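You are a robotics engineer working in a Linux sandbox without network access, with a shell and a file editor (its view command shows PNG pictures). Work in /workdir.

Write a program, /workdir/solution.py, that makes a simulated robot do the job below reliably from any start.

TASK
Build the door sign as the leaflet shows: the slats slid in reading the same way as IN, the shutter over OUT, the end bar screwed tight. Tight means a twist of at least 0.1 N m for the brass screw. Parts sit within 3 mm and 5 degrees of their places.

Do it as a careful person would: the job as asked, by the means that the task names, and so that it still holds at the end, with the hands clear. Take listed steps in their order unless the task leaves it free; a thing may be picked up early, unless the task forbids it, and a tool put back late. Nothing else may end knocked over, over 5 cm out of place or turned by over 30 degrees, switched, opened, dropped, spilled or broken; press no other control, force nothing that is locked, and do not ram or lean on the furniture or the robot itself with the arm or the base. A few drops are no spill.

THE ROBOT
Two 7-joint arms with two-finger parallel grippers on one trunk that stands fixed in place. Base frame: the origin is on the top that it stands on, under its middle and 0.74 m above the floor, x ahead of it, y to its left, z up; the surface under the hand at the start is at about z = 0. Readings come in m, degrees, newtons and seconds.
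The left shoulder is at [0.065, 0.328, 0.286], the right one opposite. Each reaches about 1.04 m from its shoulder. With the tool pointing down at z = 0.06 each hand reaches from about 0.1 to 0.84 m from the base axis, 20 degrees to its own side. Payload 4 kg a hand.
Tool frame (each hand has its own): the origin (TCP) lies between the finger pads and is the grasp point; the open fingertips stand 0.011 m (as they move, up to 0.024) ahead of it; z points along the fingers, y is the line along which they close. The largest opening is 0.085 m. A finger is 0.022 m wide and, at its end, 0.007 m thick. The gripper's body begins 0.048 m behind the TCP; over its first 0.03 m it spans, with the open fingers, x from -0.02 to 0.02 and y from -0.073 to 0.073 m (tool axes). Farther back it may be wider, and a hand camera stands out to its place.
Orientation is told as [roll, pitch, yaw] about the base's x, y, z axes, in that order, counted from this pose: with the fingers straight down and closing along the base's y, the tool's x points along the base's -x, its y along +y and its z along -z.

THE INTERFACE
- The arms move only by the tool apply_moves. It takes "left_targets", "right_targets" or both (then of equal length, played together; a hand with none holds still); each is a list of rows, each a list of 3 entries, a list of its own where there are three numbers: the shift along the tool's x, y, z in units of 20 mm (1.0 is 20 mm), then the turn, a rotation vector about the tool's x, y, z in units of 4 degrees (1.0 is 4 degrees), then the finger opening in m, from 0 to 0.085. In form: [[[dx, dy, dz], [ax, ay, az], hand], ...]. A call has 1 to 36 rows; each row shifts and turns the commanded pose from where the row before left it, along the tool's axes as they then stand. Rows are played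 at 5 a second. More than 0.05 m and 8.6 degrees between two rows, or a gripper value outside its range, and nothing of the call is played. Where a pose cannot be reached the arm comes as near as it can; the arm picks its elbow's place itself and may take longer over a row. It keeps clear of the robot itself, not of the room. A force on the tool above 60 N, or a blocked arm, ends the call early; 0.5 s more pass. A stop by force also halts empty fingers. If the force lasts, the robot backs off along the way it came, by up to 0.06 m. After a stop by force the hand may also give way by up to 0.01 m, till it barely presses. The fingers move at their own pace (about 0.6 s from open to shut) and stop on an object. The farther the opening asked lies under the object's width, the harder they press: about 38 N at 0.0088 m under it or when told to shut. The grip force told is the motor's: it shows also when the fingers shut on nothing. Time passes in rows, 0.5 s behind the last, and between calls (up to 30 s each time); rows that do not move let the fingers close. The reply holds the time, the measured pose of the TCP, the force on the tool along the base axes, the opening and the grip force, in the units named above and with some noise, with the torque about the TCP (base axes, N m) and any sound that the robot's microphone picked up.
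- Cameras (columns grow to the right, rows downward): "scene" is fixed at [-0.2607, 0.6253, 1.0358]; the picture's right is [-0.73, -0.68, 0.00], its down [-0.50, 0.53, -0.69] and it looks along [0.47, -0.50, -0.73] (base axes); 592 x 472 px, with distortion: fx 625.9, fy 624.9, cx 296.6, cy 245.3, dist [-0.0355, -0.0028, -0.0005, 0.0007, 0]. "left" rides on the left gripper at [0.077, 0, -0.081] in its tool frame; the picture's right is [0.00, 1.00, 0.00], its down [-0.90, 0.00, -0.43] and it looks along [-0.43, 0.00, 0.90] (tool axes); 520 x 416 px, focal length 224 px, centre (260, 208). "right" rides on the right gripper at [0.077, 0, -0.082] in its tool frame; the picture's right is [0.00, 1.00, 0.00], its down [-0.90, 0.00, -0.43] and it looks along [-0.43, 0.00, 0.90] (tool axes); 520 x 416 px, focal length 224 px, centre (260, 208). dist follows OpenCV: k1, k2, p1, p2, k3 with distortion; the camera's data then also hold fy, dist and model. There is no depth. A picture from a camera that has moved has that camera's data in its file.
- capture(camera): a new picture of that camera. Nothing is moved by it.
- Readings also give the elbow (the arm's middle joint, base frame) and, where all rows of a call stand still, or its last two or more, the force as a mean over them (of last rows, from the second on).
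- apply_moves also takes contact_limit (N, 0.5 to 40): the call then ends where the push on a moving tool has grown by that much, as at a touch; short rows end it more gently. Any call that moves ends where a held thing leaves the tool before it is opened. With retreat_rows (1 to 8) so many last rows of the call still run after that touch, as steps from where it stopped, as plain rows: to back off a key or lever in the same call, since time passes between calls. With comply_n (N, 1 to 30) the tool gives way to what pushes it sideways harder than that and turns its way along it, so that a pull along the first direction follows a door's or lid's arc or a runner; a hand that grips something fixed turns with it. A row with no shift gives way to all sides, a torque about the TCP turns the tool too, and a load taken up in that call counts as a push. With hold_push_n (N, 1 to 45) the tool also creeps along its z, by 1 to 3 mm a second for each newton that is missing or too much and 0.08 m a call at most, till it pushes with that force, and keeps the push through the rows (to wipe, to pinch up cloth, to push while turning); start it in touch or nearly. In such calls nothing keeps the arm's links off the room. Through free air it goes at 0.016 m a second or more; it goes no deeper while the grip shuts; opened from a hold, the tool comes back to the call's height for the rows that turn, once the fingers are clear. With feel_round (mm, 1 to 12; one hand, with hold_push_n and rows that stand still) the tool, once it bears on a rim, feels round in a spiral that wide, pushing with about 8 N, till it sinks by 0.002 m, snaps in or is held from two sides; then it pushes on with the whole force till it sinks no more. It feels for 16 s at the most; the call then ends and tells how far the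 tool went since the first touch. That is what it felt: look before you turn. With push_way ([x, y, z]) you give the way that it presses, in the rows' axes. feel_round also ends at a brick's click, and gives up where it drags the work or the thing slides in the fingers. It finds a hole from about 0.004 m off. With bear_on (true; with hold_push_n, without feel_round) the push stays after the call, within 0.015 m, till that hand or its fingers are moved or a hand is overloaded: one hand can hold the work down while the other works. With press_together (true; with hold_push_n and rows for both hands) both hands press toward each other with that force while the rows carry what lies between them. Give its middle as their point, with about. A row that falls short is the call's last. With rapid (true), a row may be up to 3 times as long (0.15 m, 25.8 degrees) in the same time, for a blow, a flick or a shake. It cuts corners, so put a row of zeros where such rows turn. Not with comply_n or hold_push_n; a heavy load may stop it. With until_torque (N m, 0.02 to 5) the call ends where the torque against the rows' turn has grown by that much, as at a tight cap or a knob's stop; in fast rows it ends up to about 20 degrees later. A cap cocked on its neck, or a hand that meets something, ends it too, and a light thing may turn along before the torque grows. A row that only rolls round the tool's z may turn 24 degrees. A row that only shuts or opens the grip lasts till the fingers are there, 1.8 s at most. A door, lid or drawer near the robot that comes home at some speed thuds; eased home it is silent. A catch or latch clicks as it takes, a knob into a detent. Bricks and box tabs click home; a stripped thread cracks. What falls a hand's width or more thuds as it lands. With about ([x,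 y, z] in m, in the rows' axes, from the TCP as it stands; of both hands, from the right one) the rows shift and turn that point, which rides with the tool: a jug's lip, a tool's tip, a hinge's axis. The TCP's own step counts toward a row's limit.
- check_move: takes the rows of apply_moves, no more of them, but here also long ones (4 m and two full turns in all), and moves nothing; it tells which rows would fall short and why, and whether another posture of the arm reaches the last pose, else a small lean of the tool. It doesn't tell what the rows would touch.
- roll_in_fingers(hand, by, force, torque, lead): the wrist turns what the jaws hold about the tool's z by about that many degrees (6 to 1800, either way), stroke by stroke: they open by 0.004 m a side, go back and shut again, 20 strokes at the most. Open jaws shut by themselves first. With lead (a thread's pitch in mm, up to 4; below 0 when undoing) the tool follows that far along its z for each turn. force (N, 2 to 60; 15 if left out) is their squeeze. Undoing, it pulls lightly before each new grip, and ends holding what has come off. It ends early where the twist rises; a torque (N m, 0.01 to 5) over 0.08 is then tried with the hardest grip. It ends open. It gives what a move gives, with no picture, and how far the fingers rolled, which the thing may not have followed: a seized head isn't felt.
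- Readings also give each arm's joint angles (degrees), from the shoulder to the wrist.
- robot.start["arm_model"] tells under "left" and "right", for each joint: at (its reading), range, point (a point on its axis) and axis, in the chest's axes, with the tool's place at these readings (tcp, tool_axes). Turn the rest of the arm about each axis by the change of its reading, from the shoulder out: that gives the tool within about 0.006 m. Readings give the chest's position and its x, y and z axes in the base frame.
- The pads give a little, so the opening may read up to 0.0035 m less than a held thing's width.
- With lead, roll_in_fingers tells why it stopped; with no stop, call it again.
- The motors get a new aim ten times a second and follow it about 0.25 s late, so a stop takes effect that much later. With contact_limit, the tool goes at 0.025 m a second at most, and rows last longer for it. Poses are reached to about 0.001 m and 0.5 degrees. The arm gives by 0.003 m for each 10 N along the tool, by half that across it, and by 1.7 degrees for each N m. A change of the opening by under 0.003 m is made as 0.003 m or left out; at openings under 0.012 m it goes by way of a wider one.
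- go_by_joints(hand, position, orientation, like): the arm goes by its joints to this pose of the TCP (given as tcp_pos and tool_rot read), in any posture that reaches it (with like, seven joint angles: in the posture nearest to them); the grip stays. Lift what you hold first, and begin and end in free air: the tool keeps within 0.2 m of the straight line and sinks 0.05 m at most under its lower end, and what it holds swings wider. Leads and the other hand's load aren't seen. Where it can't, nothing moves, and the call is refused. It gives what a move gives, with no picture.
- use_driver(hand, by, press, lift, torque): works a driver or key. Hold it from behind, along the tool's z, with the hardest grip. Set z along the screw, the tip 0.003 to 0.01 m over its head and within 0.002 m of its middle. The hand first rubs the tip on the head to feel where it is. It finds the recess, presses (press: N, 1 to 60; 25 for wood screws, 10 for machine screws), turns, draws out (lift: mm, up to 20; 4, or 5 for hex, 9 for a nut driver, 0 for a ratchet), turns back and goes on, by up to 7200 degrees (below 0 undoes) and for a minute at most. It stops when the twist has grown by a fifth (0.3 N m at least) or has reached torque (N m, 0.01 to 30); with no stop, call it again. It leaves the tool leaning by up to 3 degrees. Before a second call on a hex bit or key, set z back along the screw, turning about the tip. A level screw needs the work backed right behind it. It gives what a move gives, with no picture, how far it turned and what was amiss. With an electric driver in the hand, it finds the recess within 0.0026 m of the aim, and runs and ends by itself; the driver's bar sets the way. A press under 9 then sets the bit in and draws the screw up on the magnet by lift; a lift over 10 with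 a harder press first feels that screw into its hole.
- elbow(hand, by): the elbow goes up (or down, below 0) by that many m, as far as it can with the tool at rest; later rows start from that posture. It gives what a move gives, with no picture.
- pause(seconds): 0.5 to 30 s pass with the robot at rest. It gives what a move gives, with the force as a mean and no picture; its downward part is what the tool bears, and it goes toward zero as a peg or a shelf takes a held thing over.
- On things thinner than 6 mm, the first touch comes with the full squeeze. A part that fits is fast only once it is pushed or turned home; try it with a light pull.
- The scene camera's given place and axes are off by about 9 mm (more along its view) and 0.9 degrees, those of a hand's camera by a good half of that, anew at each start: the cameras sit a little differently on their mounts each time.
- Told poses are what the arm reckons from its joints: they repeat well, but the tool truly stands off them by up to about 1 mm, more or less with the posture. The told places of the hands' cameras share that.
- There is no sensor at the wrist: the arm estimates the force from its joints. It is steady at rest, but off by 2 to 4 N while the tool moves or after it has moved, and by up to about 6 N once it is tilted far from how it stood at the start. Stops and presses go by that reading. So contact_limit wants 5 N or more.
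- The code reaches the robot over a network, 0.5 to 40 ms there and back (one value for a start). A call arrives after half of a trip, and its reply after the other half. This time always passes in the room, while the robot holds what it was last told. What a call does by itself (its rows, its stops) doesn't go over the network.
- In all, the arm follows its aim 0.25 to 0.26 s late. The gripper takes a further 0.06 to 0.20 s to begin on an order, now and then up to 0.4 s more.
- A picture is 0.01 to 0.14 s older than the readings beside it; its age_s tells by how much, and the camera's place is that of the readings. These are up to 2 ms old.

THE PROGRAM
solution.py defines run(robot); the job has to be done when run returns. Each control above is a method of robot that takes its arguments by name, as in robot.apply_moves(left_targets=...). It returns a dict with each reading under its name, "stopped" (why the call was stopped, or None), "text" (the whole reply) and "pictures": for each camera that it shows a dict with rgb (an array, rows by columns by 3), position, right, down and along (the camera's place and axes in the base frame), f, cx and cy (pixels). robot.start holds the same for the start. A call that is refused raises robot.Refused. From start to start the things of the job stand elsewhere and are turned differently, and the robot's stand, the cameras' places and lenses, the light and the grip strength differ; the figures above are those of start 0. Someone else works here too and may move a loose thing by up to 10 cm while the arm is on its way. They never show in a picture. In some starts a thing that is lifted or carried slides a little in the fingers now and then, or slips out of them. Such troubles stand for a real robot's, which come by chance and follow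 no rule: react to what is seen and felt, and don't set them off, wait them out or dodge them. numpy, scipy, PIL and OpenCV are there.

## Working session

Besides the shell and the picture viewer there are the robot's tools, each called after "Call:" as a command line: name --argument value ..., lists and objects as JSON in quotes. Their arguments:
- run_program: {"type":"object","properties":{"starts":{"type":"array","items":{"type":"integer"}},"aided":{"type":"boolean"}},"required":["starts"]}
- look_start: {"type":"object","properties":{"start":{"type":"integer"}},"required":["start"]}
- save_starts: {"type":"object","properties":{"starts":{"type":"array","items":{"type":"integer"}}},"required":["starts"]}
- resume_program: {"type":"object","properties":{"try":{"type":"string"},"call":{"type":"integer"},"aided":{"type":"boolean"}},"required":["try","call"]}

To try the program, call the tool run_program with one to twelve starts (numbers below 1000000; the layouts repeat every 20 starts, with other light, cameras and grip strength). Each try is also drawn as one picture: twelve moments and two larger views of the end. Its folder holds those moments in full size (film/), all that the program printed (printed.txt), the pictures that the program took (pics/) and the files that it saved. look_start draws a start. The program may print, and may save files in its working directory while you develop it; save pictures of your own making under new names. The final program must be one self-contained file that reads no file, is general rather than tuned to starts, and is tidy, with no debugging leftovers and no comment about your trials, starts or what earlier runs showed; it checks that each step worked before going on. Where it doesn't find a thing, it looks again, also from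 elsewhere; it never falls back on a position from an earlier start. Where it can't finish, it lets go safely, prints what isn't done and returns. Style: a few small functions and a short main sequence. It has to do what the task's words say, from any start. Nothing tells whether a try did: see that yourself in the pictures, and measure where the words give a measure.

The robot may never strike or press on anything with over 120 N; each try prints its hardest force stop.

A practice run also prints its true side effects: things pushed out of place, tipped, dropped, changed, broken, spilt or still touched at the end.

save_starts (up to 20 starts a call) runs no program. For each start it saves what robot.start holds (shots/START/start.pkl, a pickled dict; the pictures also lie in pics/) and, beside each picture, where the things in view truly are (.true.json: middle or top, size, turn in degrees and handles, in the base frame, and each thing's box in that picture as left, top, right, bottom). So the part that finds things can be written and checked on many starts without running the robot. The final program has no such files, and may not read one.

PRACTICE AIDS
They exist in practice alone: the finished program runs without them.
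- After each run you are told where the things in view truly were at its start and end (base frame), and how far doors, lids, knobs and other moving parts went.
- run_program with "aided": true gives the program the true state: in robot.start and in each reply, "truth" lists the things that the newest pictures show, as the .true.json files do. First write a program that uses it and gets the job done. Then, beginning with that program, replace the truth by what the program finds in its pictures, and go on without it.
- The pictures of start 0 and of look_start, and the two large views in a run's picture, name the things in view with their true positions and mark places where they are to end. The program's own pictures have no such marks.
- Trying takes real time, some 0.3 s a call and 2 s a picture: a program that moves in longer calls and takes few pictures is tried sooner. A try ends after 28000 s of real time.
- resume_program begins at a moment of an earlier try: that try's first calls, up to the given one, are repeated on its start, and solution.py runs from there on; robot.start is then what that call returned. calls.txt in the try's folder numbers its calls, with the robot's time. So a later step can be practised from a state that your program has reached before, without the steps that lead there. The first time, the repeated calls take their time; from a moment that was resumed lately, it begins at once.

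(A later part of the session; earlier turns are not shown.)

```bash
cd /workdir; cat dev/p4_hands.py
```

```text
class Hands:
    """Finding, picking up, carrying and putting down the things of the job."""

    SURVEY = 0.33

    def __init__(self, robot):
        self.robot, self.things = robot, things()
        self.board = self.things[0]
        self.arms = [Arm(robot, "left"), Arm(robot, "right")]
        self.bench = None

    def look(self, arm):
        return View(arm, self.robot.capture(camera=arm.side)["pictures"][arm.side])

    def reach(self, arm, goal, opening=0.085):
        """Takes the empty hand to the goal, the other arm out of the way."""
        for other in self.arms:
            if other is not arm:
                other.park()
        arm.unpark(goal)
        arm.rise(0.1 if arm.adrift else min(goal[2, 3], 0.1))
        arm.anchor()
        arm.opening = opening
        return arm.travel(goal, self.bench.route(arm, goal)[0]) if self.bench else arm.travel(goal)

    def easiest(self, poses, thing=None):
        """The arm and the tool pose that are least awkward, and how awkward they are."""
        options = [(arm, pose, self.bench.effort(arm, pose, thing or self.board)) for arm in self.arms for pose in poses]
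        return min(options, key=lambda option: option[2] + 1.2 * option[0].parked)

    def plausible(self, thing, pose, level):
        """Whether a thing can be there: away from the leaflet's drawings and, if raised, resting on something."""
        rim = moved(pose, thing.rim()[None])
        if self.bench is None or thing is self.board:
            return True
        return self.bench.headroom(rim).min() > 0 and (not level or (pose[2, 3] > 0.003 and self.bench.room(rim, thing).min() < 0.005))

    def locate(self, views, thing, centre, radius, least=0.3, fallen=False):
        """Updates the thing's pose from the pictures; tells whether it was there. A fallen one may rest in any way."""
        others = [other for other in self.things if other is not thing and other.pose is not None]
        fits = [(least, None, thing.posture)]
        for posture, level in product(thing.postures, (0.0, FACE)) if fallen else [(thing.posture, 0.0)]:
            thing.assume(posture)
            taken = [moved(other.pose, other.solids[1] if level and other is self.board else other.box(0.004))
                     for other in others if not (level and thing.text)]
            for score, rough in search(views, thing, centre, radius, level, taken)[:3]:
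                for guess in rough @ np.array([frame(), *thing.doubts]):
                    if score > least and self.plausible(thing, guess, 0.0):
                        pose, share = fit(views, thing, guess, level > 0)
                        fits.append((score * share * self.plausible(thing, pose, level), pose, posture))
        _, pose, posture = max(fits, key=lambda option: option[0])
        thing.assume(posture)
        if pose is not None:
            turn = 0 if thing.pose is None else wrap(heading(thing.pose) - heading(pose))
            thing.pose = pose @ frame(yaw=round(turn / thing.symmetry) * thing.symmetry)
        return pose is not None

    def confirm(self, view, thing):
        """Refines the thing's pose where it still lies about as expected."""
        pose, share = fit([view], thing, thing.pose)
        if share > thing.least:
            thing.pose = pose
        return share > thing.least

    def look_round(self, arm, radius, azimuth, height):
        views = []
        for twist in (0, 60, 120):
            pose = arm.at(radius, azimuth, height, twist * arm.sign)
            if self.bench is None or self.bench.effort(arm, pose, self.board) < 2 and self.reach(arm, pose):
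                arm.travel(pose)
                views.append(self.look(arm))
        return views

    def survey(self):
        """Finds the board and the parts, and maps the bench."""
        for arm in self.arms:
            arm.untangle()
        views = [view for arm in self.arms for view in self.look_round(arm, *arm.polar(arm.aim)[:2], self.SURVEY)]
        spare = [(arm, azimuth * arm.sign) for azimuth in (-55, -10) for arm in self.arms]
        while not self.locate(views, self.board, np.array([0.3, 0.0]), 0.85, 0.15):
            if not spare:
                raise Unfinished("the board is not to be found")
            arm, azimuth = spare.pop(0)
            self.reach(arm, arm.at(0.3, azimuth, self.SURVEY, 0))
            views += self.look_round(arm, 0.3, azimuth, self.SURVEY)
        self.bench = Bench(views, self.things, self.arms)
        for arm in self.arms:
            arm.park()
        self.arms = [arm for arm in self.arms if arm.polar(self.board.pose)[0] < 0.85]
        views = [view for view in views if view.arm in self.arms] + [view for arm in self.arms for view in self.calibrate(arm)]
        for thing in self.things[1:]:
            if not self.locate(views, thing, self.board.pose[:2, 3], 0.55, 0.1):
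                self.find(thing)
        self.bench = Bench(views, self.things, self.arms)

    def calibrate(self, arm):
        """Learns how the camera sits on the hand from views of the board."""
        for _ in range(3):
            radius, azimuth = arm.polar(self.board.pose)[:2]
            radius, views = np.clip(radius, 0.28, 0.64), []
            for aside, height, twist in ((0.13, 0.22, 0), (0.03, 0.1, 120), (0, 0.08, 0), (-0.03, 0.1, -120), (-0.13, 0.22, 0)):
                poses = [arm.at(radius, azimuth + np.degrees(aside / radius) * arm.sign, height, t) for t in range(-120, 121, 20)]
                self.reach(arm, min(poses, key=lambda pose: self.bench.effort(arm, pose, self.board) + abs(arm.polar(pose)[3] - twist) / 100))
                views.append(self.look(arm))
            guesses = [self.board.pose for view in views if self.locate([view], self.board, self.board.pose[:2, 3], 0.15, 0.05)]
            if len(guesses) == len(views):
                pose, share = refine(views, self.board, guesses[2], guesses=guesses)
                if share > 0.65:
                    self.board.pose = pose
                    return views
                arm.mount = np.zeros(6)
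        raise Unfinished("the " + arm.side + " camera does not agree with the board")

    def find(self, thing):
        """Searches the bench from several places, beginning where the thing was last."""
        last = (self.board if thing.pose is None else thing).pose[:2, 3]
        spots = sorted((last + (x, y) for x in np.arange(-0.4, 0.5, 0.1) for y in np.arange(-0.4, 0.5, 0.1)), key=lambda s: np.linalg.norm(s - last))
        seen = []
        for spot in spots:
            if any(np.linalg.norm(spot - other) < 0.03 + 0.5 * np.linalg.norm(spot - last) for other in seen):
                continue
            arm, pose, effort = self.easiest([frame(*spot, 0.2, yaw) @ pointing() for yaw in range(0, 360, 45)], thing)
            views = self.look_round(arm, *arm.polar(pose)[:3]) if effort < 2 else []
            if views:
                seen.append(spot)
                if thing is not self.board:
                    self.follow(views)
                if self.locate(views, thing, spot, 0.25, 0.22, thing is not self.board):
                    return
        raise Unfinished("the " + thing.name + " is not to be found")

    def approach(self, arm, thing, grip):
        """Looks at the thing from above the grip; False if it is not where it was, with its pose brought up to date."""
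        expected = thing.pose
        if self.reach(arm, frame(z=0.085) @ expected @ grip, 0.06):
            view = self.look(arm)
            if (thing.raised or self.locate([view], thing, expected[:2, 3], 0.13)) and self.confirm(view, thing):
                return alike(thing.pose, expected)
        self.find(thing)
        return False

    def pick(self, arm, thing, grip):
        if self.approach(arm, thing, grip) and not self.close_on(arm, thing, grip):
            arm.rise(0.1)
            if thing is self.board or thing.raised or self.bench.effort(arm, thing.pose @ grip, thing) < 1:
                self.find(thing)
            else:
                self.shove(thing)
        return arm.load is thing

    def close_on(self, arm, thing, grip):
        arm.opening = thing.width + 0.014
        arm.slide(frame(z=0.028) @ thing.pose @ grip)
        if not (self.confirm(self.look(arm), thing) and (arm.slide(thing.pose @ grip, 0.005, contact_limit=8) or thing.raised)):
            return False
        if arm.stopped:
            arm.slide(frame(z=0.001) @ arm.aim)
        arm.grip(0.0)
        if abs(arm.width - thing.width + 0.0005) > (0.008 if thing.raised else 0.0025):
            arm.grip(thing.width + 0.014)
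            return False
        arm.reference, thing.pose = self.look(arm), arm.squared(thing.pose, grip)
        self.confirm(arm.reference, thing)
        arm.load, arm.held = thing, np.linalg.inv(arm.pose) @ arm.squared(thing.pose, grip)
        thing.home = thing.pose if thing.home is None else thing.home
        return True

    def shove(self, thing):
        """Pushes a thing that is hemmed in along its length, towards where it is easier to take."""
        options = []
        for (x, yaw), y in product([(thing.low[0] - 0.015, 0), (thing.high[0] + 0.015, 180)], (0, 0.004, -0.004)):
            start = thing.pose @ frame(x, y, 0.033 + fingertip(0), yaw)
            arm, above, effort = self.easiest([start @ pointing(), start @ frame(yaw=180) @ pointing()], thing)
            effort += 300 * max(0.0, 0.012 - self.bench.room(start[None, None, :3, 3], thing).min())
            effort += min(pushes / 2 + self.bench.effort(arm, frame(*start[:3, 0] * 0.045 * pushes) @ thing.pose @ grip, thing)
                          for pushes in (1, 2, 3, 4) for grip in thing.spare_grips)
            options.append((effort, arm, above, frame(*start[:3, 0] * 0.045)))
        effort, arm, above, push = min(options, key=lambda option: option[0])
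        if effort > 10 or not self.reach(arm, above, 0.0):
            raise Unfinished("there is no good hold on the " + thing.name)
        arm.slide(frame(z=-0.03) @ above, 0.004, contact_limit=6)
        arm.slide(push @ arm.aim, 0.005, contact_limit=10)
        self.find(thing)

    def carry(self, arm, goal):
        """Takes the load gently to where the tool is over its goal; False if it was dropped or did not get there."""
        radius, *rest = arm.polar(goal)
        over, thing = arm.at(np.clip(radius, 0.25, 0.71), *rest), arm.load
        bow, high = self.bench.route(arm, arm.lifted(over, 0.03))
        height = max(0.038 if high else 0.026, arm.lowest(arm.aim), 0.01 + thing.raised * moved(thing.pose, thing.corners)[:, 2].max())
        if arm.slide(arm.lifted(arm.aim, height), 0.008):
            arm.play([arm.lifted(pose, height) for pose in [*arm.sweep(over, 0.025, bow), over]], free=True)
        return not self.dropped(arm) and np.linalg.norm((arm.pose - over)[:2]) < 0.1 and np.linalg.norm((arm.pose - over)[:2, 3]) < 0.03

    def dropped(self, arm):
        thing = arm.load
        if arm.width > thing.width - 0.003 and "left the tool" not in str(arm.stopped):
            return False
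        thing.pose = frame(*arm.pose[:2, 3], 0, heading(thing.pose))
        arm.rise(0.1)
        arm.load = None
        self.find(thing)
        return True

    def steady(self, arm, view):
        """Whether the load sits in the fingers as it did when it was gripped."""
        if arm.load.name == "screwdriver":
            return True
        if arm.load.name == "screw":
            return abs(screw_length(view) - screw_length(arm.reference)) < 0.0019
        shifted = [abs(shift) > 0.9 for shift, match in creep(arm.reference, view, arm.load, arm.held) if match > 0.8]
        return sum(shifted) < min(2, len(shifted))

    def lay(self, arm, spot):
        """Carries the load to a spot on the bench and sets it down."""
        goal = arm.tool_for(spot)
        if self.carry(arm, goal):
            if arm.slide(frame(z=0.022) @ goal, 0.02):
                arm.slide(frame(z=0.0003) @ goal, 0.005, contact_limit=6)
            if not self.dropped(arm):
                arm.load.pose = spot
                arm.release()
                arm.rise(arm.aim[2, 3] + 0.07)

    def put_aside(self, arm):
        """Lays down what the hand still holds on the nearest free spot."""
        thing = arm.load
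        for _ in range(3):
            if arm.load:
                thing.pose = footprint(arm.pose @ arm.held)
                self.lay(arm, min(self.bench.spots(thing)[:800], key=lambda spot: max(self.bench.effort(arm, arm.tool_for(spot), thing), 0.5)))
        if arm.load:
            raise Unfinished("the " + thing.name + " cannot be laid down")

    def plan(self, thing, pose, ends):
        """The least awkward way to take the thing from the pose to one of the ends: effort, arm, grip, goal."""
        takes = {arm: [(self.bench.effort(arm, pose @ grip, thing), arm.polar(pose @ grip)[3], grip) for grip in thing.grips] for arm in self.arms}
        options = [(take + effort + abs(twist - last_twist) / 1000 + 0.2 * arm.parked, arm, grip, goal)
                   for effort, arm, last_twist, goal in ends for take, twist, grip in takes[arm]]
        return min(options, key=lambda option: option[0])

    def shift(self, thing, spots, onward=lambda spot: 0.0):
        """The least awkward way to lay the thing on one of the spots and to go on from there: effort, arm, grip, spot."""
        takes = [(self.bench.effort(arm, thing.pose @ grip, thing) + 0.2 * arm.parked + 5 * abs(grip[0, 3]), arm, grip)
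                 for arm in self.arms for grip in thing.spare_grips]
        best = (np.inf, None, None, None)
        for spot in spots:
            rest = onward(spot)
            for take, arm, grip in takes:
                if take + rest < best[0] - 0.3:
                    effort = take + rest + self.bench.effort(arm, spot @ grip, thing)
                    best = (effort, arm, grip, spot) if effort < best[0] - 0.3 else best
            if best[0] < 0.7 + min(take[0] for take in takes):
                break
        return best

    def take(self, thing, ways):
        """Picks the thing up so that the tool can go one of the ways, or else lays it where that is easier.

        Returns the arm, where the tool starts on that way, and where the thing then is.
        """
        ends = [(max(self.bench.effort(arm, pose, thing) for pose in way), arm, arm.polar(way[0])[3], way[0]) for arm in self.arms for way in ways]
        least = {arm: min(end[0] for end in ends if end[1] is arm) for arm in self.arms}
        ends = [end for end in ends if end[0] <= least[end[1]] + 0.5]
        effort, arm, grip, goal = self.plan(thing, thing.pose, ends)
        effort = np.inf if thing.raised else effort
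        detour = self.shift(thing, self.bench.spots(thing)[:800], lambda spot: self.plan(thing, spot, ends)[0]) if effort > 2 else (np.inf,)
        if min(effort, detour[0]) > 6:
            self.shove(thing)
        elif detour[0] + 1 < effort:
            _, arm, grip, spot = detour
            if self.pick(arm, thing, grip):
                self.lay(arm, spot)
                self.put_aside(arm)
        else:
            self.pick(arm, thing, grip)
        return arm, goal, goal @ np.linalg.inv(grip)

    def turn_over(self, slat):
        """Swings a slat that lies on its face over its end, and lets it sink onto its back."""
        over = frame(slat.low[0], 0, 0.002) @ pitch(120) @ frame(slat.low[0], 0, -slat.top) @ slat.grips[0]
        arm, goal, _ = self.take(slat, [[spot @ over] for spot in self.bench.spots(slat)[:150]])
        if arm.load and self.carry(arm, goal):
            arm.slide(goal, 0.005, contact_limit=10)
            arm.release()
            slat.pose = goal @ np.linalg.inv(over)
            self.find(slat)
        self.put_aside(arm)

    def bring(self, thing, ways, hole_level=None):
        """Tries to bring the thing near the start of one of the tool's ways, given in the board's frame.

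        Returns the arm, which is empty if that failed, and the thing's place on the board.
        """
        arm, goal, place = self.take(thing, self.board.pose @ np.array(ways))
        place = np.linalg.inv(self.board.pose) @ place
        if arm.load and self.carry(arm, self.hover(goal, thing)):
            view = self.look(arm)
            if not self.sight(view, hole_level):
                self.locate([view], self.board, self.board.pose[:2, 3], 0.13, 0.15)
                self.put_aside(arm)
                self.inspect(HOLE, 0)
                self.clear_lane()
            elif self.steady(arm, view):
                return arm, place
        self.put_aside(arm)
        return arm, place

    def fetch(self, thing, ways, hole_level=None):
        for _ in range(24):
            if thing.face_down:
                self.turn_over(thing)
            else:
                arm, place = self.bring(thing, ways, hole_level)
                if arm.load:
                    return arm, place
        raise Unfinished("the " + thing.name + " could not be brought to the board")

    def hover(self, goal, thing):
        """A tool pose short of the goal from which the camera sees the board past the load."""
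        pose = frame(*self.board.pose[:2, 0] * 0.02) @ goal
        return footprint(pose) @ frame(-0.02) @ pointing() if thing.name == "screw" else pose

    def sight(self, view, hole_level):
        """Whether the board is about where it was; its pose is refined by its outline and, at a given level, its hole."""
        before, there = self.board.pose, self.confirm(view, self.board)
        for pose in (self.board.pose, before) if hole_level else ():
            hole = dark_spot(view, pose @ frame(HOLE, 0, hole_level))
            if hole is not None and (there or refine([view], self.board, before)[1] > 0.3):
                self.board.pose = hole @ frame(-HOLE, 0, -hole_level)
                return True
        return there

    def inspect(self, x, y):
        """Looks straight down on a point of the board and brings the board's pose up to date."""
        for _ in range(3):
            before = self.board.pose
            arm, pose, _ = self.easiest([before @ frame(x, y, 0.125, yaw) @ frame(-0.077) @ pointing() for yaw in (180, 135, 225, 90, 270, 45, 315, 0)])
            self.reach(arm, pose)
            view = self.look(arm)
            if not self.follow([view]):
                self.find(self.board)
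            if np.linalg.norm(moved(before, [x, y, 0]) - moved(self.board.pose, [x, y, 0])) < 0.02:
                return view
        raise Unfinished("the board keeps moving")

    def follow(self, views):
        """Follows the board where it has been pushed along or turned a little."""
        starts = [frame(shift) for shift in (0, -0.008, -0.016, -0.024, -0.032)] + [frame(HOLE, yaw=turn) @ frame(-HOLE) for turn in (-6, -12, -18)]
        pose, share = max((refine(views, self.board, self.board.pose @ start) for start in starts), key=lambda fit: fit[1])
        if share > 0.55:
            self.board.pose = pose
        return share > 0.55

    def feel(self, highest):
        """The height of what lies at the board's hole, felt with the shut fingers."""
        arm, pose, _ = self.easiest([self.board.pose @ frame(HOLE, 0, fingertip(0), yaw) @ pointing() for yaw in (90, -90)])
        self.reach(arm, frame(z=0.05) @ pose, 0.0)
        arm.slide(frame(z=highest + 0.003) @ pose, 0.015)
        arm.slide(frame(z=BAR_TOP - 0.004) @ pose, 0.002, contact_limit=6)
        height = arm.pose[2, 3] - fingertip(0)
        arm.rise(0.07)
        return height

    def clear_lane(self):
        """Drags the board by its inner rails where there is no room or reach to slide the slats in."""
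        board = self.board
        for _ in range(0 if any(thing.fitted for thing in self.things) else 6):
            moves, costs = self.bench.board_moves(self.arms)
            if any(cost < costs[0] + 0.06 and abs(move).max() < 1e-6 for move, cost in zip(moves, costs)):
                return
            for move in moves[:100]:
                path = [board.pose @ frame(*move * share) for share in np.linspace(0, 1, int(max(np.hypot(*move[:2]) / 0.01, abs(move[3]) / 3)) + 2)]
                options = [(max(self.bench.effort(arm, pose @ grip, board) for pose in path) + 5 * abs(grip[0, 3]), arm, grip)
                           for arm in self.arms for grip in board.grips]
                effort, arm, grip = min(options, key=lambda option: option[0])
                if effort < 2:
                    break
            else:
                return
            if self.pick(arm, board, grip):
                arm.play([arm.tool_for(pose) for pose in path[1:] + path[-1:]])
                board.pose = footprint(arm.pose @ arm.held)
                arm.release()
                self.inspect(0, 0)
                if np.linalg.norm((board.pose - path[-1])[:2, 3]) < 0.008:
                    return

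    def withdraw(self):
        """Lays down whatever is held and takes the arms clear of the work."""
        for arm in self.arms:
            try:
                self.put_aside(arm)
                arm.park()
            except (Unfinished, self.robot.Refused) as reason:
                print(f"The {arm.side} arm stays where it is: {reason}.")
```

```bash
cd /workdir; cat dev/p5_job.py
```

```text
def nose_depth(board, slat, pose, track):
    """How far the slat's nose lies under the rails of the track; below 0 if it does not."""
    local = np.linalg.inv(board.pose) @ pose
    x, y, z = min(moved(local, [[slat.low[0], 0, 0], [slat.high[0], 0, 0]]), key=lambda end: end[0])
    return MOUTH - x if abs(y - track) < 0.004 and abs(z - FACE) < 0.005 and abs(local[1, 0]) < 0.1 else -1.0


def start_in_track(hands, slat, track, lift):
    """Sets the slat's nose squarely under the rails and lets go, or else lays the slat aside again."""
    half, board = slat.high[0], hands.board
    depth = min(0.03, half / 2)
    arm, place = hands.fetch(slat, [[frame(MOUTH + 0.006 + half, track, FACE + lift) @ slat.grips[0]]])
    mouth = arm.tool_for(board.pose @ place)
    if arm.slide(frame(z=0.005) @ mouth, 0.01):
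        arm.slide(mouth, 0.002)
    nose = [-half * place[0, 0], 0, 0]
    sag = moved(board.pose @ place, nose) - moved(arm.pose @ arm.held, nose)
    if arm.stopped or sag[2] < -0.0016:
        return hands.put_aside(arm)
    inward = 0.006 + depth
    for _ in range(3):
        arm.slide(frame(*sag) @ arm.tool_for(board.pose @ frame(-inward) @ place), 0.004)
        if hands.dropped(arm):
            return
        view, pose = hands.look(arm), arm.pose @ arm.held
        if not (hands.follow([view]) and hands.steady(arm, view) and nose_depth(board, slat, pose, track) > 0.009):
            arm.slide(frame(z=-0.001) @ arm.aim)
            arm.slide(frame(*board.pose[:2, 0] * (depth + 0.015)) @ arm.aim, 0.004)
            if not hands.follow([hands.look(arm)]) or nose_depth(board, slat, arm.pose @ arm.held, track) < 0.003:
                hands.put_aside(arm)
                hands.inspect(HOLE, 0)
                return
            break
        if abs(pose[:2, 0] @ board.pose[:2, 1]) < 0.025:
            break
        inward = 0.008 + nose_depth(board, slat, pose, track)
    slat.pose = arm.pose @ arm.held
    arm.release()
    arm.rise(0.06)


def push_home(hands, slat, track, gap):
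    """Pushes the slat with the shut fingers over the gap to the closed end, until the bare track begins where it should."""
    home, board = CLOSED_END + 2 * slat.high[0], hands.board
    for _ in range(3):
        arm, start, _ = hands.easiest([board.pose @ frame(home + gap + 0.019, track, FACE + 0.0035 + fingertip(0), yaw) @ pointing() for yaw in (180, 0)])
        hands.reach(arm, frame(z=0.03) @ start, 0.0)
        if arm.slide(start, 0.005, contact_limit=8):
            arm.slide(frame(*board.pose[:2, 0] * -(gap + 0.0105)) @ start, 0.007)
            arm.slide(frame(*board.pose[:2, 0] * 0.005) @ arm.aim)
        view, xs = hands.inspect(home, track), np.arange(home - 0.008, home + 0.008, 0.0005)
        plane = board.pose @ frame(0, track, FACE + 0.007)
        bare = sum(chart([view], colour, plane, xs, np.arange(-0.007, 0.0071, 0.001)).mean(0) for colour in ("wood", "green"))
        if -0.003 < xs[(bare > 0.5).argmax()] - home < 0.0036:
            return
    raise Unfinished("the " + slat.name + " does not go home")


def slide_in(hands, slat, track):
    for lift in (0.0005, 0.0005, 0.001, 0.0, 0.001, 0.0005):
        start_in_track(hands, slat, track, lift)
        depth = nose_depth(hands.board, slat, slat.pose, track)
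        if depth > 0.003:
            slat.fitted, slat.pose = True, None
            return push_home(hands, slat, track, MOUTH - depth - CLOSED_END)
    raise Unfinished("the " + slat.name + " does not enter its track")


def lift_out(hands, bar):
    """Takes a bar that lies wrongly in its pocket by its end, one finger down in the shutter's track, and lays it aside."""
    bar.pose = hands.board.pose @ frame(HOLE, 0, POCKET_FLOOR, 90)
    arm, pose, _ = hands.easiest([hands.board.pose @ frame(HOLE, -TRACK, FACE + 0.001 + fingertip(0.02), yaw) @ pointing() for yaw in (90, -90)])
    hands.reach(arm, frame(z=0.04) @ pose, 0.04)
    if not arm.slide(pose, 0.004, contact_limit=8):
        arm.slide(frame(z=0.002) @ arm.aim)
    arm.grip(0.0)
    arm.load, arm.held = bar, np.linalg.inv(arm.pose) @ bar.pose
    hands.put_aside(arm)


def roll_over(hands, arm, bar):
    """Sets the bar down tilted past its edge, so that it comes to lie on its next side."""
    def tools(spot):
        return arm.tool_for(spot), arm.tool_for(spot @ frame(yaw=90) @ pitch(51) @ frame(-bar.width / 2, yaw=-90))

    bar.pose = footprint(arm.pose @ arm.held)
    spot = min(hands.bench.spots(bar)[:300], key=lambda spot: max(0.5, *(hands.bench.effort(arm, tool, bar) for tool in tools(spot))))
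    upright, tilted = tools(spot)
    if hands.carry(arm, upright):
        arm.slide(frame(z=0.008) @ tilted, 0.02)
        arm.slide(frame(z=-0.002) @ tilted, 0.001, contact_limit=5)
        arm.grip(bar.width + 0.004)
        arm.load, bar.pose = None, spot
        arm.slide(arm.aim @ frame(z=-0.04), 0.005)
        arm.slide(frame(z=0.08) @ upright)
        hands.find(bar)
    hands.put_aside(arm)


def lower_bar(hands, bar):
    """Lowers the bar into the mouth of its pocket and lets go, or else lays it aside again."""
    arm, place = hands.bring(bar, [[frame(HOLE, 0, FACE - 0.0003, 90) @ grip] for grip in bar.grips], POCKET_FLOOR)
    if arm.load and dark_spot(arm.reference, arm.reference.tool @ arm.held @ frame(z=bar.top)) is None:
        roll_over(hands, arm, bar)
    if arm.load:
        goal = arm.tool_for(hands.board.pose @ place)
        arm.slide(frame(z=0.014) @ goal, 0.01)
        error = (goal - frame(z=-0.014) @ arm.pose)[:3, 3]
        arm.slide(frame(*error[:2] * 0.7) @ goal, 0.002, contact_limit=6)
        if not hands.dropped(arm) and np.linalg.norm((arm.pose - goal)[:2, 3]) < 0.0015 and arm.pose[2, 3] < goal[2, 3] + 0.003:
            bar.pose = arm.pose @ arm.held
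            arm.release()
        hands.put_aside(arm)


def set_bar(hands, bar):
    for _ in range(30):
        local = np.linalg.inv(hands.board.pose @ frame(HOLE)) @ bar.pose
        if abs(local[0, 3]) > 0.008 or abs(local[1, 3]) > 0.02 or abs(local[0, 0]) > 0.2:
            lower_bar(hands, bar)
            continue
        hole = dark_spot(hands.inspect(HOLE, 0), hands.board.pose @ frame(HOLE, 0, BAR_TOP))
        if hole is not None and abs(hands.feel(0.04) - BAR_TOP) < 0.0015:
            bar.fitted, bar.pose = True, None
            return
        lift_out(hands, bar)
    raise Unfinished("the end bar is not in its pocket")


def stand_screw(hands, screw):
    """Drops the screw into the bar's hole, feeling for it before letting go."""
    offsets = [(0, 0), (2, 0), (-2, 0), (0, 2), (0, -2), (2, 2), (-2, -2), (2, -2), (-2, 2), (4, 0), (-4, 0)]
    for _ in range(5):
        arm, place = hands.fetch(screw, [[frame(HOLE, 0, BAR_TOP, yaw) @ SCREW_STANDING @ SCREW_GRIP] for yaw in range(90, 271, 30)], BAR_TOP)
        rim = arm.tool_for(hands.board.pose @ place)
        arm.travel(frame(z=0.012) @ rim)
        for offset in offsets:
            aim = frame(*moved(frame(yaw=heading(rim)), [*offset, 0]) / 1000) @ rim
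            arm.slide(frame(z=0.003) @ aim, 0.004)
            arm.slide(frame(z=-0.0085) @ aim, 0.002, contact_limit=6)
            entered = arm.pose[2, 3] < rim[2, 3] - 0.005
            if entered or arm.width < screw.width - 0.003:
                break
            arm.slide(frame(z=0.004) @ arm.aim)
        if entered or arm.width < screw.width - 0.003:
            arm.release()
            arm.rise(0.1)
            hands.inspect(HOLE, 0)
            if 0.029 < hands.feel(0.04) < 0.037:
                screw.fitted, screw.pose = True, None
                return
            screw.pose = hands.board.pose @ frame(HOLE)
            hands.find(screw)
        else:
            hands.put_aside(arm)
    raise Unfinished("the screw is not in its hole")


def straddle(hands):
    """Sets the open fingers on the bar on both sides of the screw's head, clear of the slat's end; returns the arm."""
    for _ in range(3):
        arm, pose, _ = hands.easiest([hands.board.pose @ frame(HOLE + 0.006, 0, BAR_TOP + fingertip(0.02), yaw) @ pointing() for yaw in (0, 180)])
        hands.reach(arm, frame(z=0.03) @ pose, 0.02)
        if arm.slide(frame(z=0.004) @ pose, 0.005, contact_limit=8):
            arm.slide(frame(z=-0.003) @ pose, 0.001, contact_limit=5)
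        if abs(arm.pose[2, 3] - pose[2, 3]) < 0.0015:
            return arm
        hands.inspect(HOLE, 0)
    raise Unfinished("the fingers do not get to the screw's head")


def roll_down(hands):
    """Rolls the screw between the fingertips, which pass just above the slats, until it resists or sinks out of their reach."""
    arm, stalls = straddle(hands), 0
    start = arm.at(*arm.polar(hands.board.pose @ frame(HOLE))[:2], arm.pose[2, 3] + 0.0021, 90)
    arm.slide(frame(z=0.004) @ arm.aim)
    for _ in range(20):
        arm.travel(frame(z=0.001) @ start)
        arm.slide(start)
        arm.note(hands.robot.roll_in_fingers(hand=arm.side, by=180, force=15, torque=0.08))
        arm.aim, arm.adrift = arm.pose, True
        stalls += arm.reply["fingers rolled"] < 30
        if stalls == 2:
            break
    hands.inspect(HOLE, 0)


def gauge_tip(hands, arm, place):
    """Touches the bench with the screwdriver and looks at its tip, to learn how it now sits in the fingers."""
    touch = arm.tool_for(hands.board.pose @ place)
    arm.slide(frame(z=0.042) @ touch)
    arm.slide(frame(z=0.014) @ touch, 0.01)
    missed = arm.slide(frame(z=-0.008) @ touch, 0.002, contact_limit=8)
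    bottom = arm.pose[2, 3]
    arm.slide(frame(z=0.01) @ arm.aim, 0.005)
    if hands.dropped(arm) or missed:
        return False
    tip = arm.pose @ arm.held @ DRIVER_LYING
    bit = dark_spot(hands.look(arm), frame(*tip[:2, 3], arm.pose[2, 3] - bottom, heading(arm.pose)) @ frame(-0.003), 0.003)
    if bit is not None:
        seen = bit @ frame(0.003)
        seen[:3, :3] = Rotation.align_vectors([(seen - arm.pose)[:3, 3]], [(tip - arm.pose)[:3, 3]])[0].as_matrix() @ tip[:3, :3]
        arm.held = np.linalg.inv(arm.pose) @ seen @ np.linalg.inv(DRIVER_LYING)
    return bit is not None


def stroke(hands, arm, axis):
    """Gives the screw a quarter turn; True once it is so tight that it takes the board along, which needs 0.2 N m."""
    def tool(height, turn):
        return arm.tool_for(axis @ frame(0, 0, height, turn) @ DRIVER_STANDING)

    before, tight = heading(hands.board.pose), False
    arm.slide(tool(0.037, SWING), 0.005)
    arm.slide(tool(0.024, SWING), 0.001, contact_limit=8)
    height = max((arm.pose @ arm.held @ DRIVER_LYING)[2, 3] - 0.0028, 0.0245)
    for turn in range(SWING - 8, -SWING - 1, -8):
        arm.play([tool(height, turn + 4), tool(height, turn)])
        if arm.stopped or not hands.follow([hands.look(arm)]):
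            break
        tight = wrap(before - heading(hands.board.pose)) > 6 or arm.reply[arm.side + "_moment"][2] > 0.55
        if tight:
            break
    arm.play([tool(height + 0.001, turn + 3), tool(height + 0.003, turn + 5)])
    arm.slide(tool(0.042, turn + 5), 0.003)
    return tight


def drive(hands, arm, place):
    """Works the screwdriver, looking at its tip and at the screw's head before each stroke; tells whether the screw got tight."""
    for _ in range(8):
        if not gauge_tip(hands, arm, place):
            break
        axis = frame(*moved(hands.board.pose, [HOLE, 0, 0]), heading(arm.aim) - SWING)
        arm.slide(arm.lifted(arm.aim, 0.042), 0.01)
        arm.slide(arm.tool_for(axis @ frame(0, 0, 0.042, SWING) @ frame(0, 0.015) @ DRIVER_STANDING), 0.02)
        view = hands.look(arm)
        head = dark_spot(view, axis @ frame(z=0.028), 0.0052, "cold light")
        if hands.dropped(arm) or head is None or not hands.follow([view]):
            break
        if stroke(hands, arm, head @ frame(z=-0.028)):
            return True
    return False


def tighten(hands, driver):
    ways = [[frame(0.14, 0.02, 0, yaw + SWING), *(frame(HOLE, 0, 0.03, yaw + turn) for turn in range(-SWING, SWING + 1, 16))]
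            for yaw in range(0, 360, 15)]
    for _ in range(6):
        arm, place = hands.fetch(driver, np.array(ways) @ DRIVER_STANDING @ DRIVER_GRIP)
        tight = drive(hands, arm, place)
        if arm.load and not hands.dropped(arm):
            hands.lay(arm, driver.pose)
            hands.put_aside(arm)
        hands.inspect(HOLE, 0)
        if tight and abs(hands.feel(0.037) - 0.03) < 0.0015:
            return
    raise Unfinished("the screw does not get tight")


def put_back(hands, thing):
    for _ in range(8):
        effort, arm, grip, home = hands.shift(thing, [thing.home])
        if effort > 6:
            break
        if alike(thing.pose, home):
            if hands.approach(arm, thing, grip):
                return
        elif hands.pick(arm, thing, grip):
            hands.lay(arm, home)
            hands.put_aside(arm)
    raise Unfinished("the " + thing.name + " is not back in its place")


def run(robot):
    hands = Hands(robot)
    _, name, hours, shutter, bar, screw, driver = hands.things
    steps = [("find the parts", hands.survey),
             ("make room at the board's mouth", hands.clear_lane),
             ("slide in the name slat", lambda: slide_in(hands, name, TRACK)),
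             ("slide in the hours slat", lambda: slide_in(hands, hours, 0.0)),
             ("slide the shutter over OUT", lambda: slide_in(hands, shutter, -TRACK)),
             ("set the end bar", lambda: set_bar(hands, bar)),
             ("put in the screw", lambda: stand_screw(hands, screw)),
             ("run the screw down", lambda: roll_down(hands)),
             ("tighten the screw", lambda: tighten(hands, driver)),
             ("make sure that the shutter still covers OUT", lambda: push_home(hands, shutter, -TRACK, 0.012)),
             ("put the screwdriver back", lambda: put_back(hands, driver))]
    try:
        while steps:
            steps[0][1]()
            steps.pop(0)
    except (Unfinished, robot.Refused) as reason:
        print(f"Stopped: {reason}. Not done:", ", ".join(what for what, _ in steps))
    hands.withdraw()
```

```bash
cd /workdir; cat dev/log.py; cat dev/lg.sh dev/st.sh dev/sum.sh; ls runs | tail -15
```

```text
import builtins, pickle, time, traceback
_L = open('log.txt', 'w'); _T = {}; _N = [0]; _D = [0]; _V = []; _H = []; _NOW = [0]
_NAMES = {'board': 'door sign board', 'screw': 'brass screw', 'screwdriver': 'cross screwdriver'}
def log(*a): builtins.print('%4d %4.0f' % (_N[0], _NOW[0]), ' ' * _D[0], *a, file=_L, flush=True)
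def _p(p): return '(%.1f,%.1f,%.1f,%.1f%s)' % (*p[:3, 3] * 1e3, heading(p), ' p%.0f' % np.degrees(np.arcsin(p[2, 0])) if abs(p[2, 0]) > .02 else '')
def _s(x):
    if isinstance(x, (Thing,)): return x.name
    if isinstance(x, Arm): return x.side[0].upper()
    if isinstance(x, View): return 'v%d' % x.n
    if isinstance(x, Hands): return ''
    if isinstance(x, np.ndarray): return _p(x) if x.shape == (4, 4) else '' if x.size > 20 else str(np.round(x, 3).tolist())
    if isinstance(x, (float, np.floating)): return '%.4g' % x
    if isinstance(x, (list, tuple)): return '[' + ','.join(map(_s, x)) + ']' if len(x) < 5 else '[%d]' % len(x)
    return '' if callable(x) else str(x)
def _true(th):
    t = _T.get(_NAMES.get(th.name, th.name))
    if t: return frame(*t['centre'], t['yaw'] + (90 if th.name == 'end bar' else 0))
def _err(th):
    T = _true(th)
    if T is None or th.pose is None: return '' if th.pose is None else _p(th.pose)
    d = np.linalg.inv(th.pose @ frame(.011 * (th.top < .005))) @ T
    return _p(th.pose) + ' true' + _p(d) + (' standing' if th.top > .02 else ' facedown' if th.face_down else '') + ' tilt%s' % _T[_NAMES.get(th.name, th.name)].get('tilt')
def _wrap(owner, name, enter=True, extra=None):
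    f = getattr(owner, name) if owner else globals()[name]
    def g(*a, **k):
        head = name + ' ' + ' '.join(_s(x) for x in a)
        if enter: log(head)
        _D[0] += 1
        try: r = f(*a, **k)
        finally: _D[0] -= 1
        if r is not None or extra: log(name if enter else head, '->', _s(r), extra(*a) if extra else '')
        return r
    setattr(owner, name, g) if owner else globals().__setitem__(name, g)
def _inboard():
    B = _true(_H[0].board)
    return '' if B is None else ' '.join(th.name[:2] + _p(np.linalg.inv(frame(*B[:2, 3], 0, heading(B))) @ _true(th)) for th in _H[0].things[1:] if _true(th) is not None and np.linalg.norm((_true(th) - B)[:2, 3]) < .17)
def _tru(arm):
    r = arm.reply; s = ' Fz%.0f Mz%.2f tip%.1f' % (r[arm.side + '_ft_force'][2], r[arm.side + '_moment'][2], (arm.pose @ arm.held @ DRIVER_LYING)[2, 3] * 1e3)
    if 'brass screw' not in _T: return s
    B = _T['door sign board']; S = _T['brass screw']; D = _T['cross screwdriver']
    return s + ' screw %.0f z%.0f foot %.0f' % (wrap(S['yaw'] - B['yaw']), S['centre'][2] * 1e3, D['foot_top_z'][0] * 1e3)
def _heldtrue(h, arm, v):
    T = _true(arm.load); P = arm.pose @ arm.held
    return (_s([screw_length(v) * 1e3, screw_length(arm.reference) * 1e3]) if arm.load.name == 'screw' else '') + str(np.round(creep(arm.reference, v, arm.load, arm.held), 2).tolist()) + ('' if T is None else ' true' + _p(np.linalg.inv(P) @ T) + ' tilt %s' % _T[_NAMES.get(arm.load.name, arm.load.name)].get('tilt'))
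_wrap(Hands, 'close_on', False, lambda h, a, *r: 'w%.1f f%.1f' % (a.width * 1e3, a.reply[a.side + '_gripper_force']))
for _n in ('survey', 'find', 'pick', 'carry', 'lay', 'turn_over', 'bring', 'feel', 'clear_lane', 'shove'): _wrap(Hands, _n)
_wrap(Hands, 'inspect', False, lambda *a: _inboard())
_wrap(Hands, 'calibrate', True, lambda h, a: _s(a.mount * 1e3) + _err(h.board))
_wrap(Hands, 'locate', False, lambda h, v, th, *a: _err(th))
_wrap(Hands, 'confirm', False, lambda h, v, th: 's%.2f ' % _SH[-1] + _err(th))
_wrap(Hands, 'follow', False, lambda h, v: 's%.2f ' % max(_SH[-8:]) + _err(h.board) + (_tru(v[0].arm) if v[0].arm.load is h.things[6] else ''))
_wrap(Hands, 'steady', False, _heldtrue)
_wrap(Hands, 'shift', False)
_wrap(Arm, 'untangle', False, lambda a: a.side)
_anchor = Arm.anchor
def _anchor2(a):
    q = a.reply[a.side + '_joint angles']
    if abs(q[2]) > 45 or q[5] < 0: log('posture', a.side, np.round(q).astype(int).tolist())
    _anchor(a)
Arm.anchor = _anchor2
_pa = Hands.put_aside
def _pa2(h, arm, *a):
    if arm.load: log('put_aside', arm.load.name)
    return _pa(h, arm, *a)
Hands.put_aside = _pa2
_route = Bench.route
def _route2(b, arm, goal):
    r = _route(b, arm, goal)
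    if r[0].any() or r[1]: log('route', _s(r))
    return r
Bench.route = _route2
for _n in ('start_in_track', 'push_home', 'set_bar', 'lower_bar', 'lift_out', 'stand_screw', 'tighten', 'roll_down', 'roll_over', 'gauge_tip', 'drive', 'stroke', 'put_back'): _wrap(None, _n)
_hole = dark_spot
def dark_spot(v, p, *a):
    r = _hole(v, p, *a); log('hole', _s(v), None if r is None else _s((np.linalg.inv(p) @ r)[:2, 3] * 1e3)); return r
_SH = []; _refine = refine
def refine(*a, **k):
    r = _refine(*a, **k); _SH.append(r[1]); return r
_look = Hands.look
def _look2(h, arm):
    v = _look(h, arm); v.n = _N[0]
    _V.append(dict(n=v.n, side=arm.side, pose=arm.pose, width=arm.width, mount=arm.mount, lever=arm.lever, held=arm.held, load=arm.load and arm.load.name, truth=dict(_T), poses={t.name: t.pose for t in h.things}))
    pickle.dump(_V, open('views.pkl', 'wb')); return v
Hands.look = _look2
_init = Hands.__init__
def _init2(h, robot): _init(h, robot); _H.append(h)
Hands.__init__ = _init2
_play = Arm.play
def _play2(arm, poses, **k):
    n0 = _N[0]; r = _play(arm, poses, **k)
    if not r and 'torque' in str(arm.stopped): log('firm', 'w%.1f' % (arm.width * 1e3), arm.reply[arm.side + '_gripper_force'], arm.reply[arm.side + '_moment'][2])
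    elif not r and 'as much as was asked' in str(arm.stopped): log('touch', arm.side[0], _s(np.round((arm.pose - poses[-1])[:3, 3] * 1e3, 1)), 'tip %.1f' % ((arm.pose[2, 3] - fingertip(arm.width)) * 1e3), 'w%.1f' % (arm.width * 1e3))
    elif not r: log('!', arm.side[0], 'wanted', _p(poses[-1]), 'at', _p(arm.pose), 'w%.1f' % (arm.width * 1e3), arm.stopped, np.round(arm.reply[arm.side + '_joint angles']).astype(int).tolist() if not arm.stopped else '')
    return r
Arm.play = _play2
class _Robot:
    def __init__(self, robot): self.r, self.start, self.Refused = robot, robot.start, robot.Refused
    def __getattr__(self, name):
        def call(**k):
            r = getattr(self.r, name)(**k); _N[0] += 1; _NOW[0] = r.get('time', _NOW[0])
            for t in r.get('truth') or (): _T[t['name']] = t
            if name == 'elbow': log('elbow', k['hand'], np.round(r[k['hand'] + '_joint angles']).astype(int).tolist(), r['stopped'] or '')
            if name == 'roll_in_fingers': log('roll', r.get('fingers rolled'), 'xyz', r[k['hand'] + '_tcp_pos'], 'q7', r[k['hand'] + '_joint angles'][6], r['stopped'] or '', *[l for l in r['text'].split('\n') if 'sound' in l][:3])
            return r
        return call
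_run = run
def run(robot):
    for t in robot.start.get('truth') or (): _T[t['name']] = t
    try: _run(_Robot(robot))
    except Exception: log(traceback.format_exc()); raise
    log('END', _inboard())
#!/bin/bash
# lg.sh RUN from to : compact log
awk -v a=${2:-0} -v b=${3:-99999} '$1>=a && $1<=b' /workdir/runs/$1/log.txt | sed -E 's/; the commanded pose.*//; s/\((right|left) hand\)//; s/-0\.0([,)])/0\1/g; s/\.0([,)])/\1/g; s/the force on the tool changed by as much as was asked/TOUCH/; s/ +/ /g; s/^ //; s/ -> True/ OK/; s/ -> False/ NO/' | cut -c1-${W:-170}
#!/bin/bash
# st.sh RUN from to : stroke log
W=260 /workdir/dev/lg.sh $1 ${2:-0} ${3:-9999} | grep -v -E "confirm|route|posture|steady|locate" | sed -E 's/follow \[v[0-9]+\] OK //; s/true\([^)]*\) standing tilt[0-9]+//; s/true\([^)]*\) tilt[0-9]+//' | awk '/screw -?[0-9]+ z/ {printf "%s/%s ", $(NF-3), $NF; nl=1; next} {if(nl) print ""; nl=0; print}' | cut -c1-200
#!/bin/bash
# sum.sh PREFIX : event counts per run
for r in /workdir/runs/$1*; do f=$r/log.txt; printf "%s calls %s" $(basename $r) $(tail -1 $f | awk '{print $1}'); for k in "left the tool" " find  " " shift  " " shove  " "roll_over  " "turn_over  " "lift_out  " " start_in_track  " " stroke  " " drive  " "put_aside" "steady .*False" "close_on .*False" " elbow " " ! "; do printf " | %s %s" "$(echo $k | cut -c1-8)" $(grep -c -E "$k" $f); done; echo; done
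061_start2
062_start4
063_start4
064_start100
064_start101
064_start102
064_start106
064_start107
064_start109
064_start110
064_start114
064_start115
064_start116
064_start118
064_start119
```

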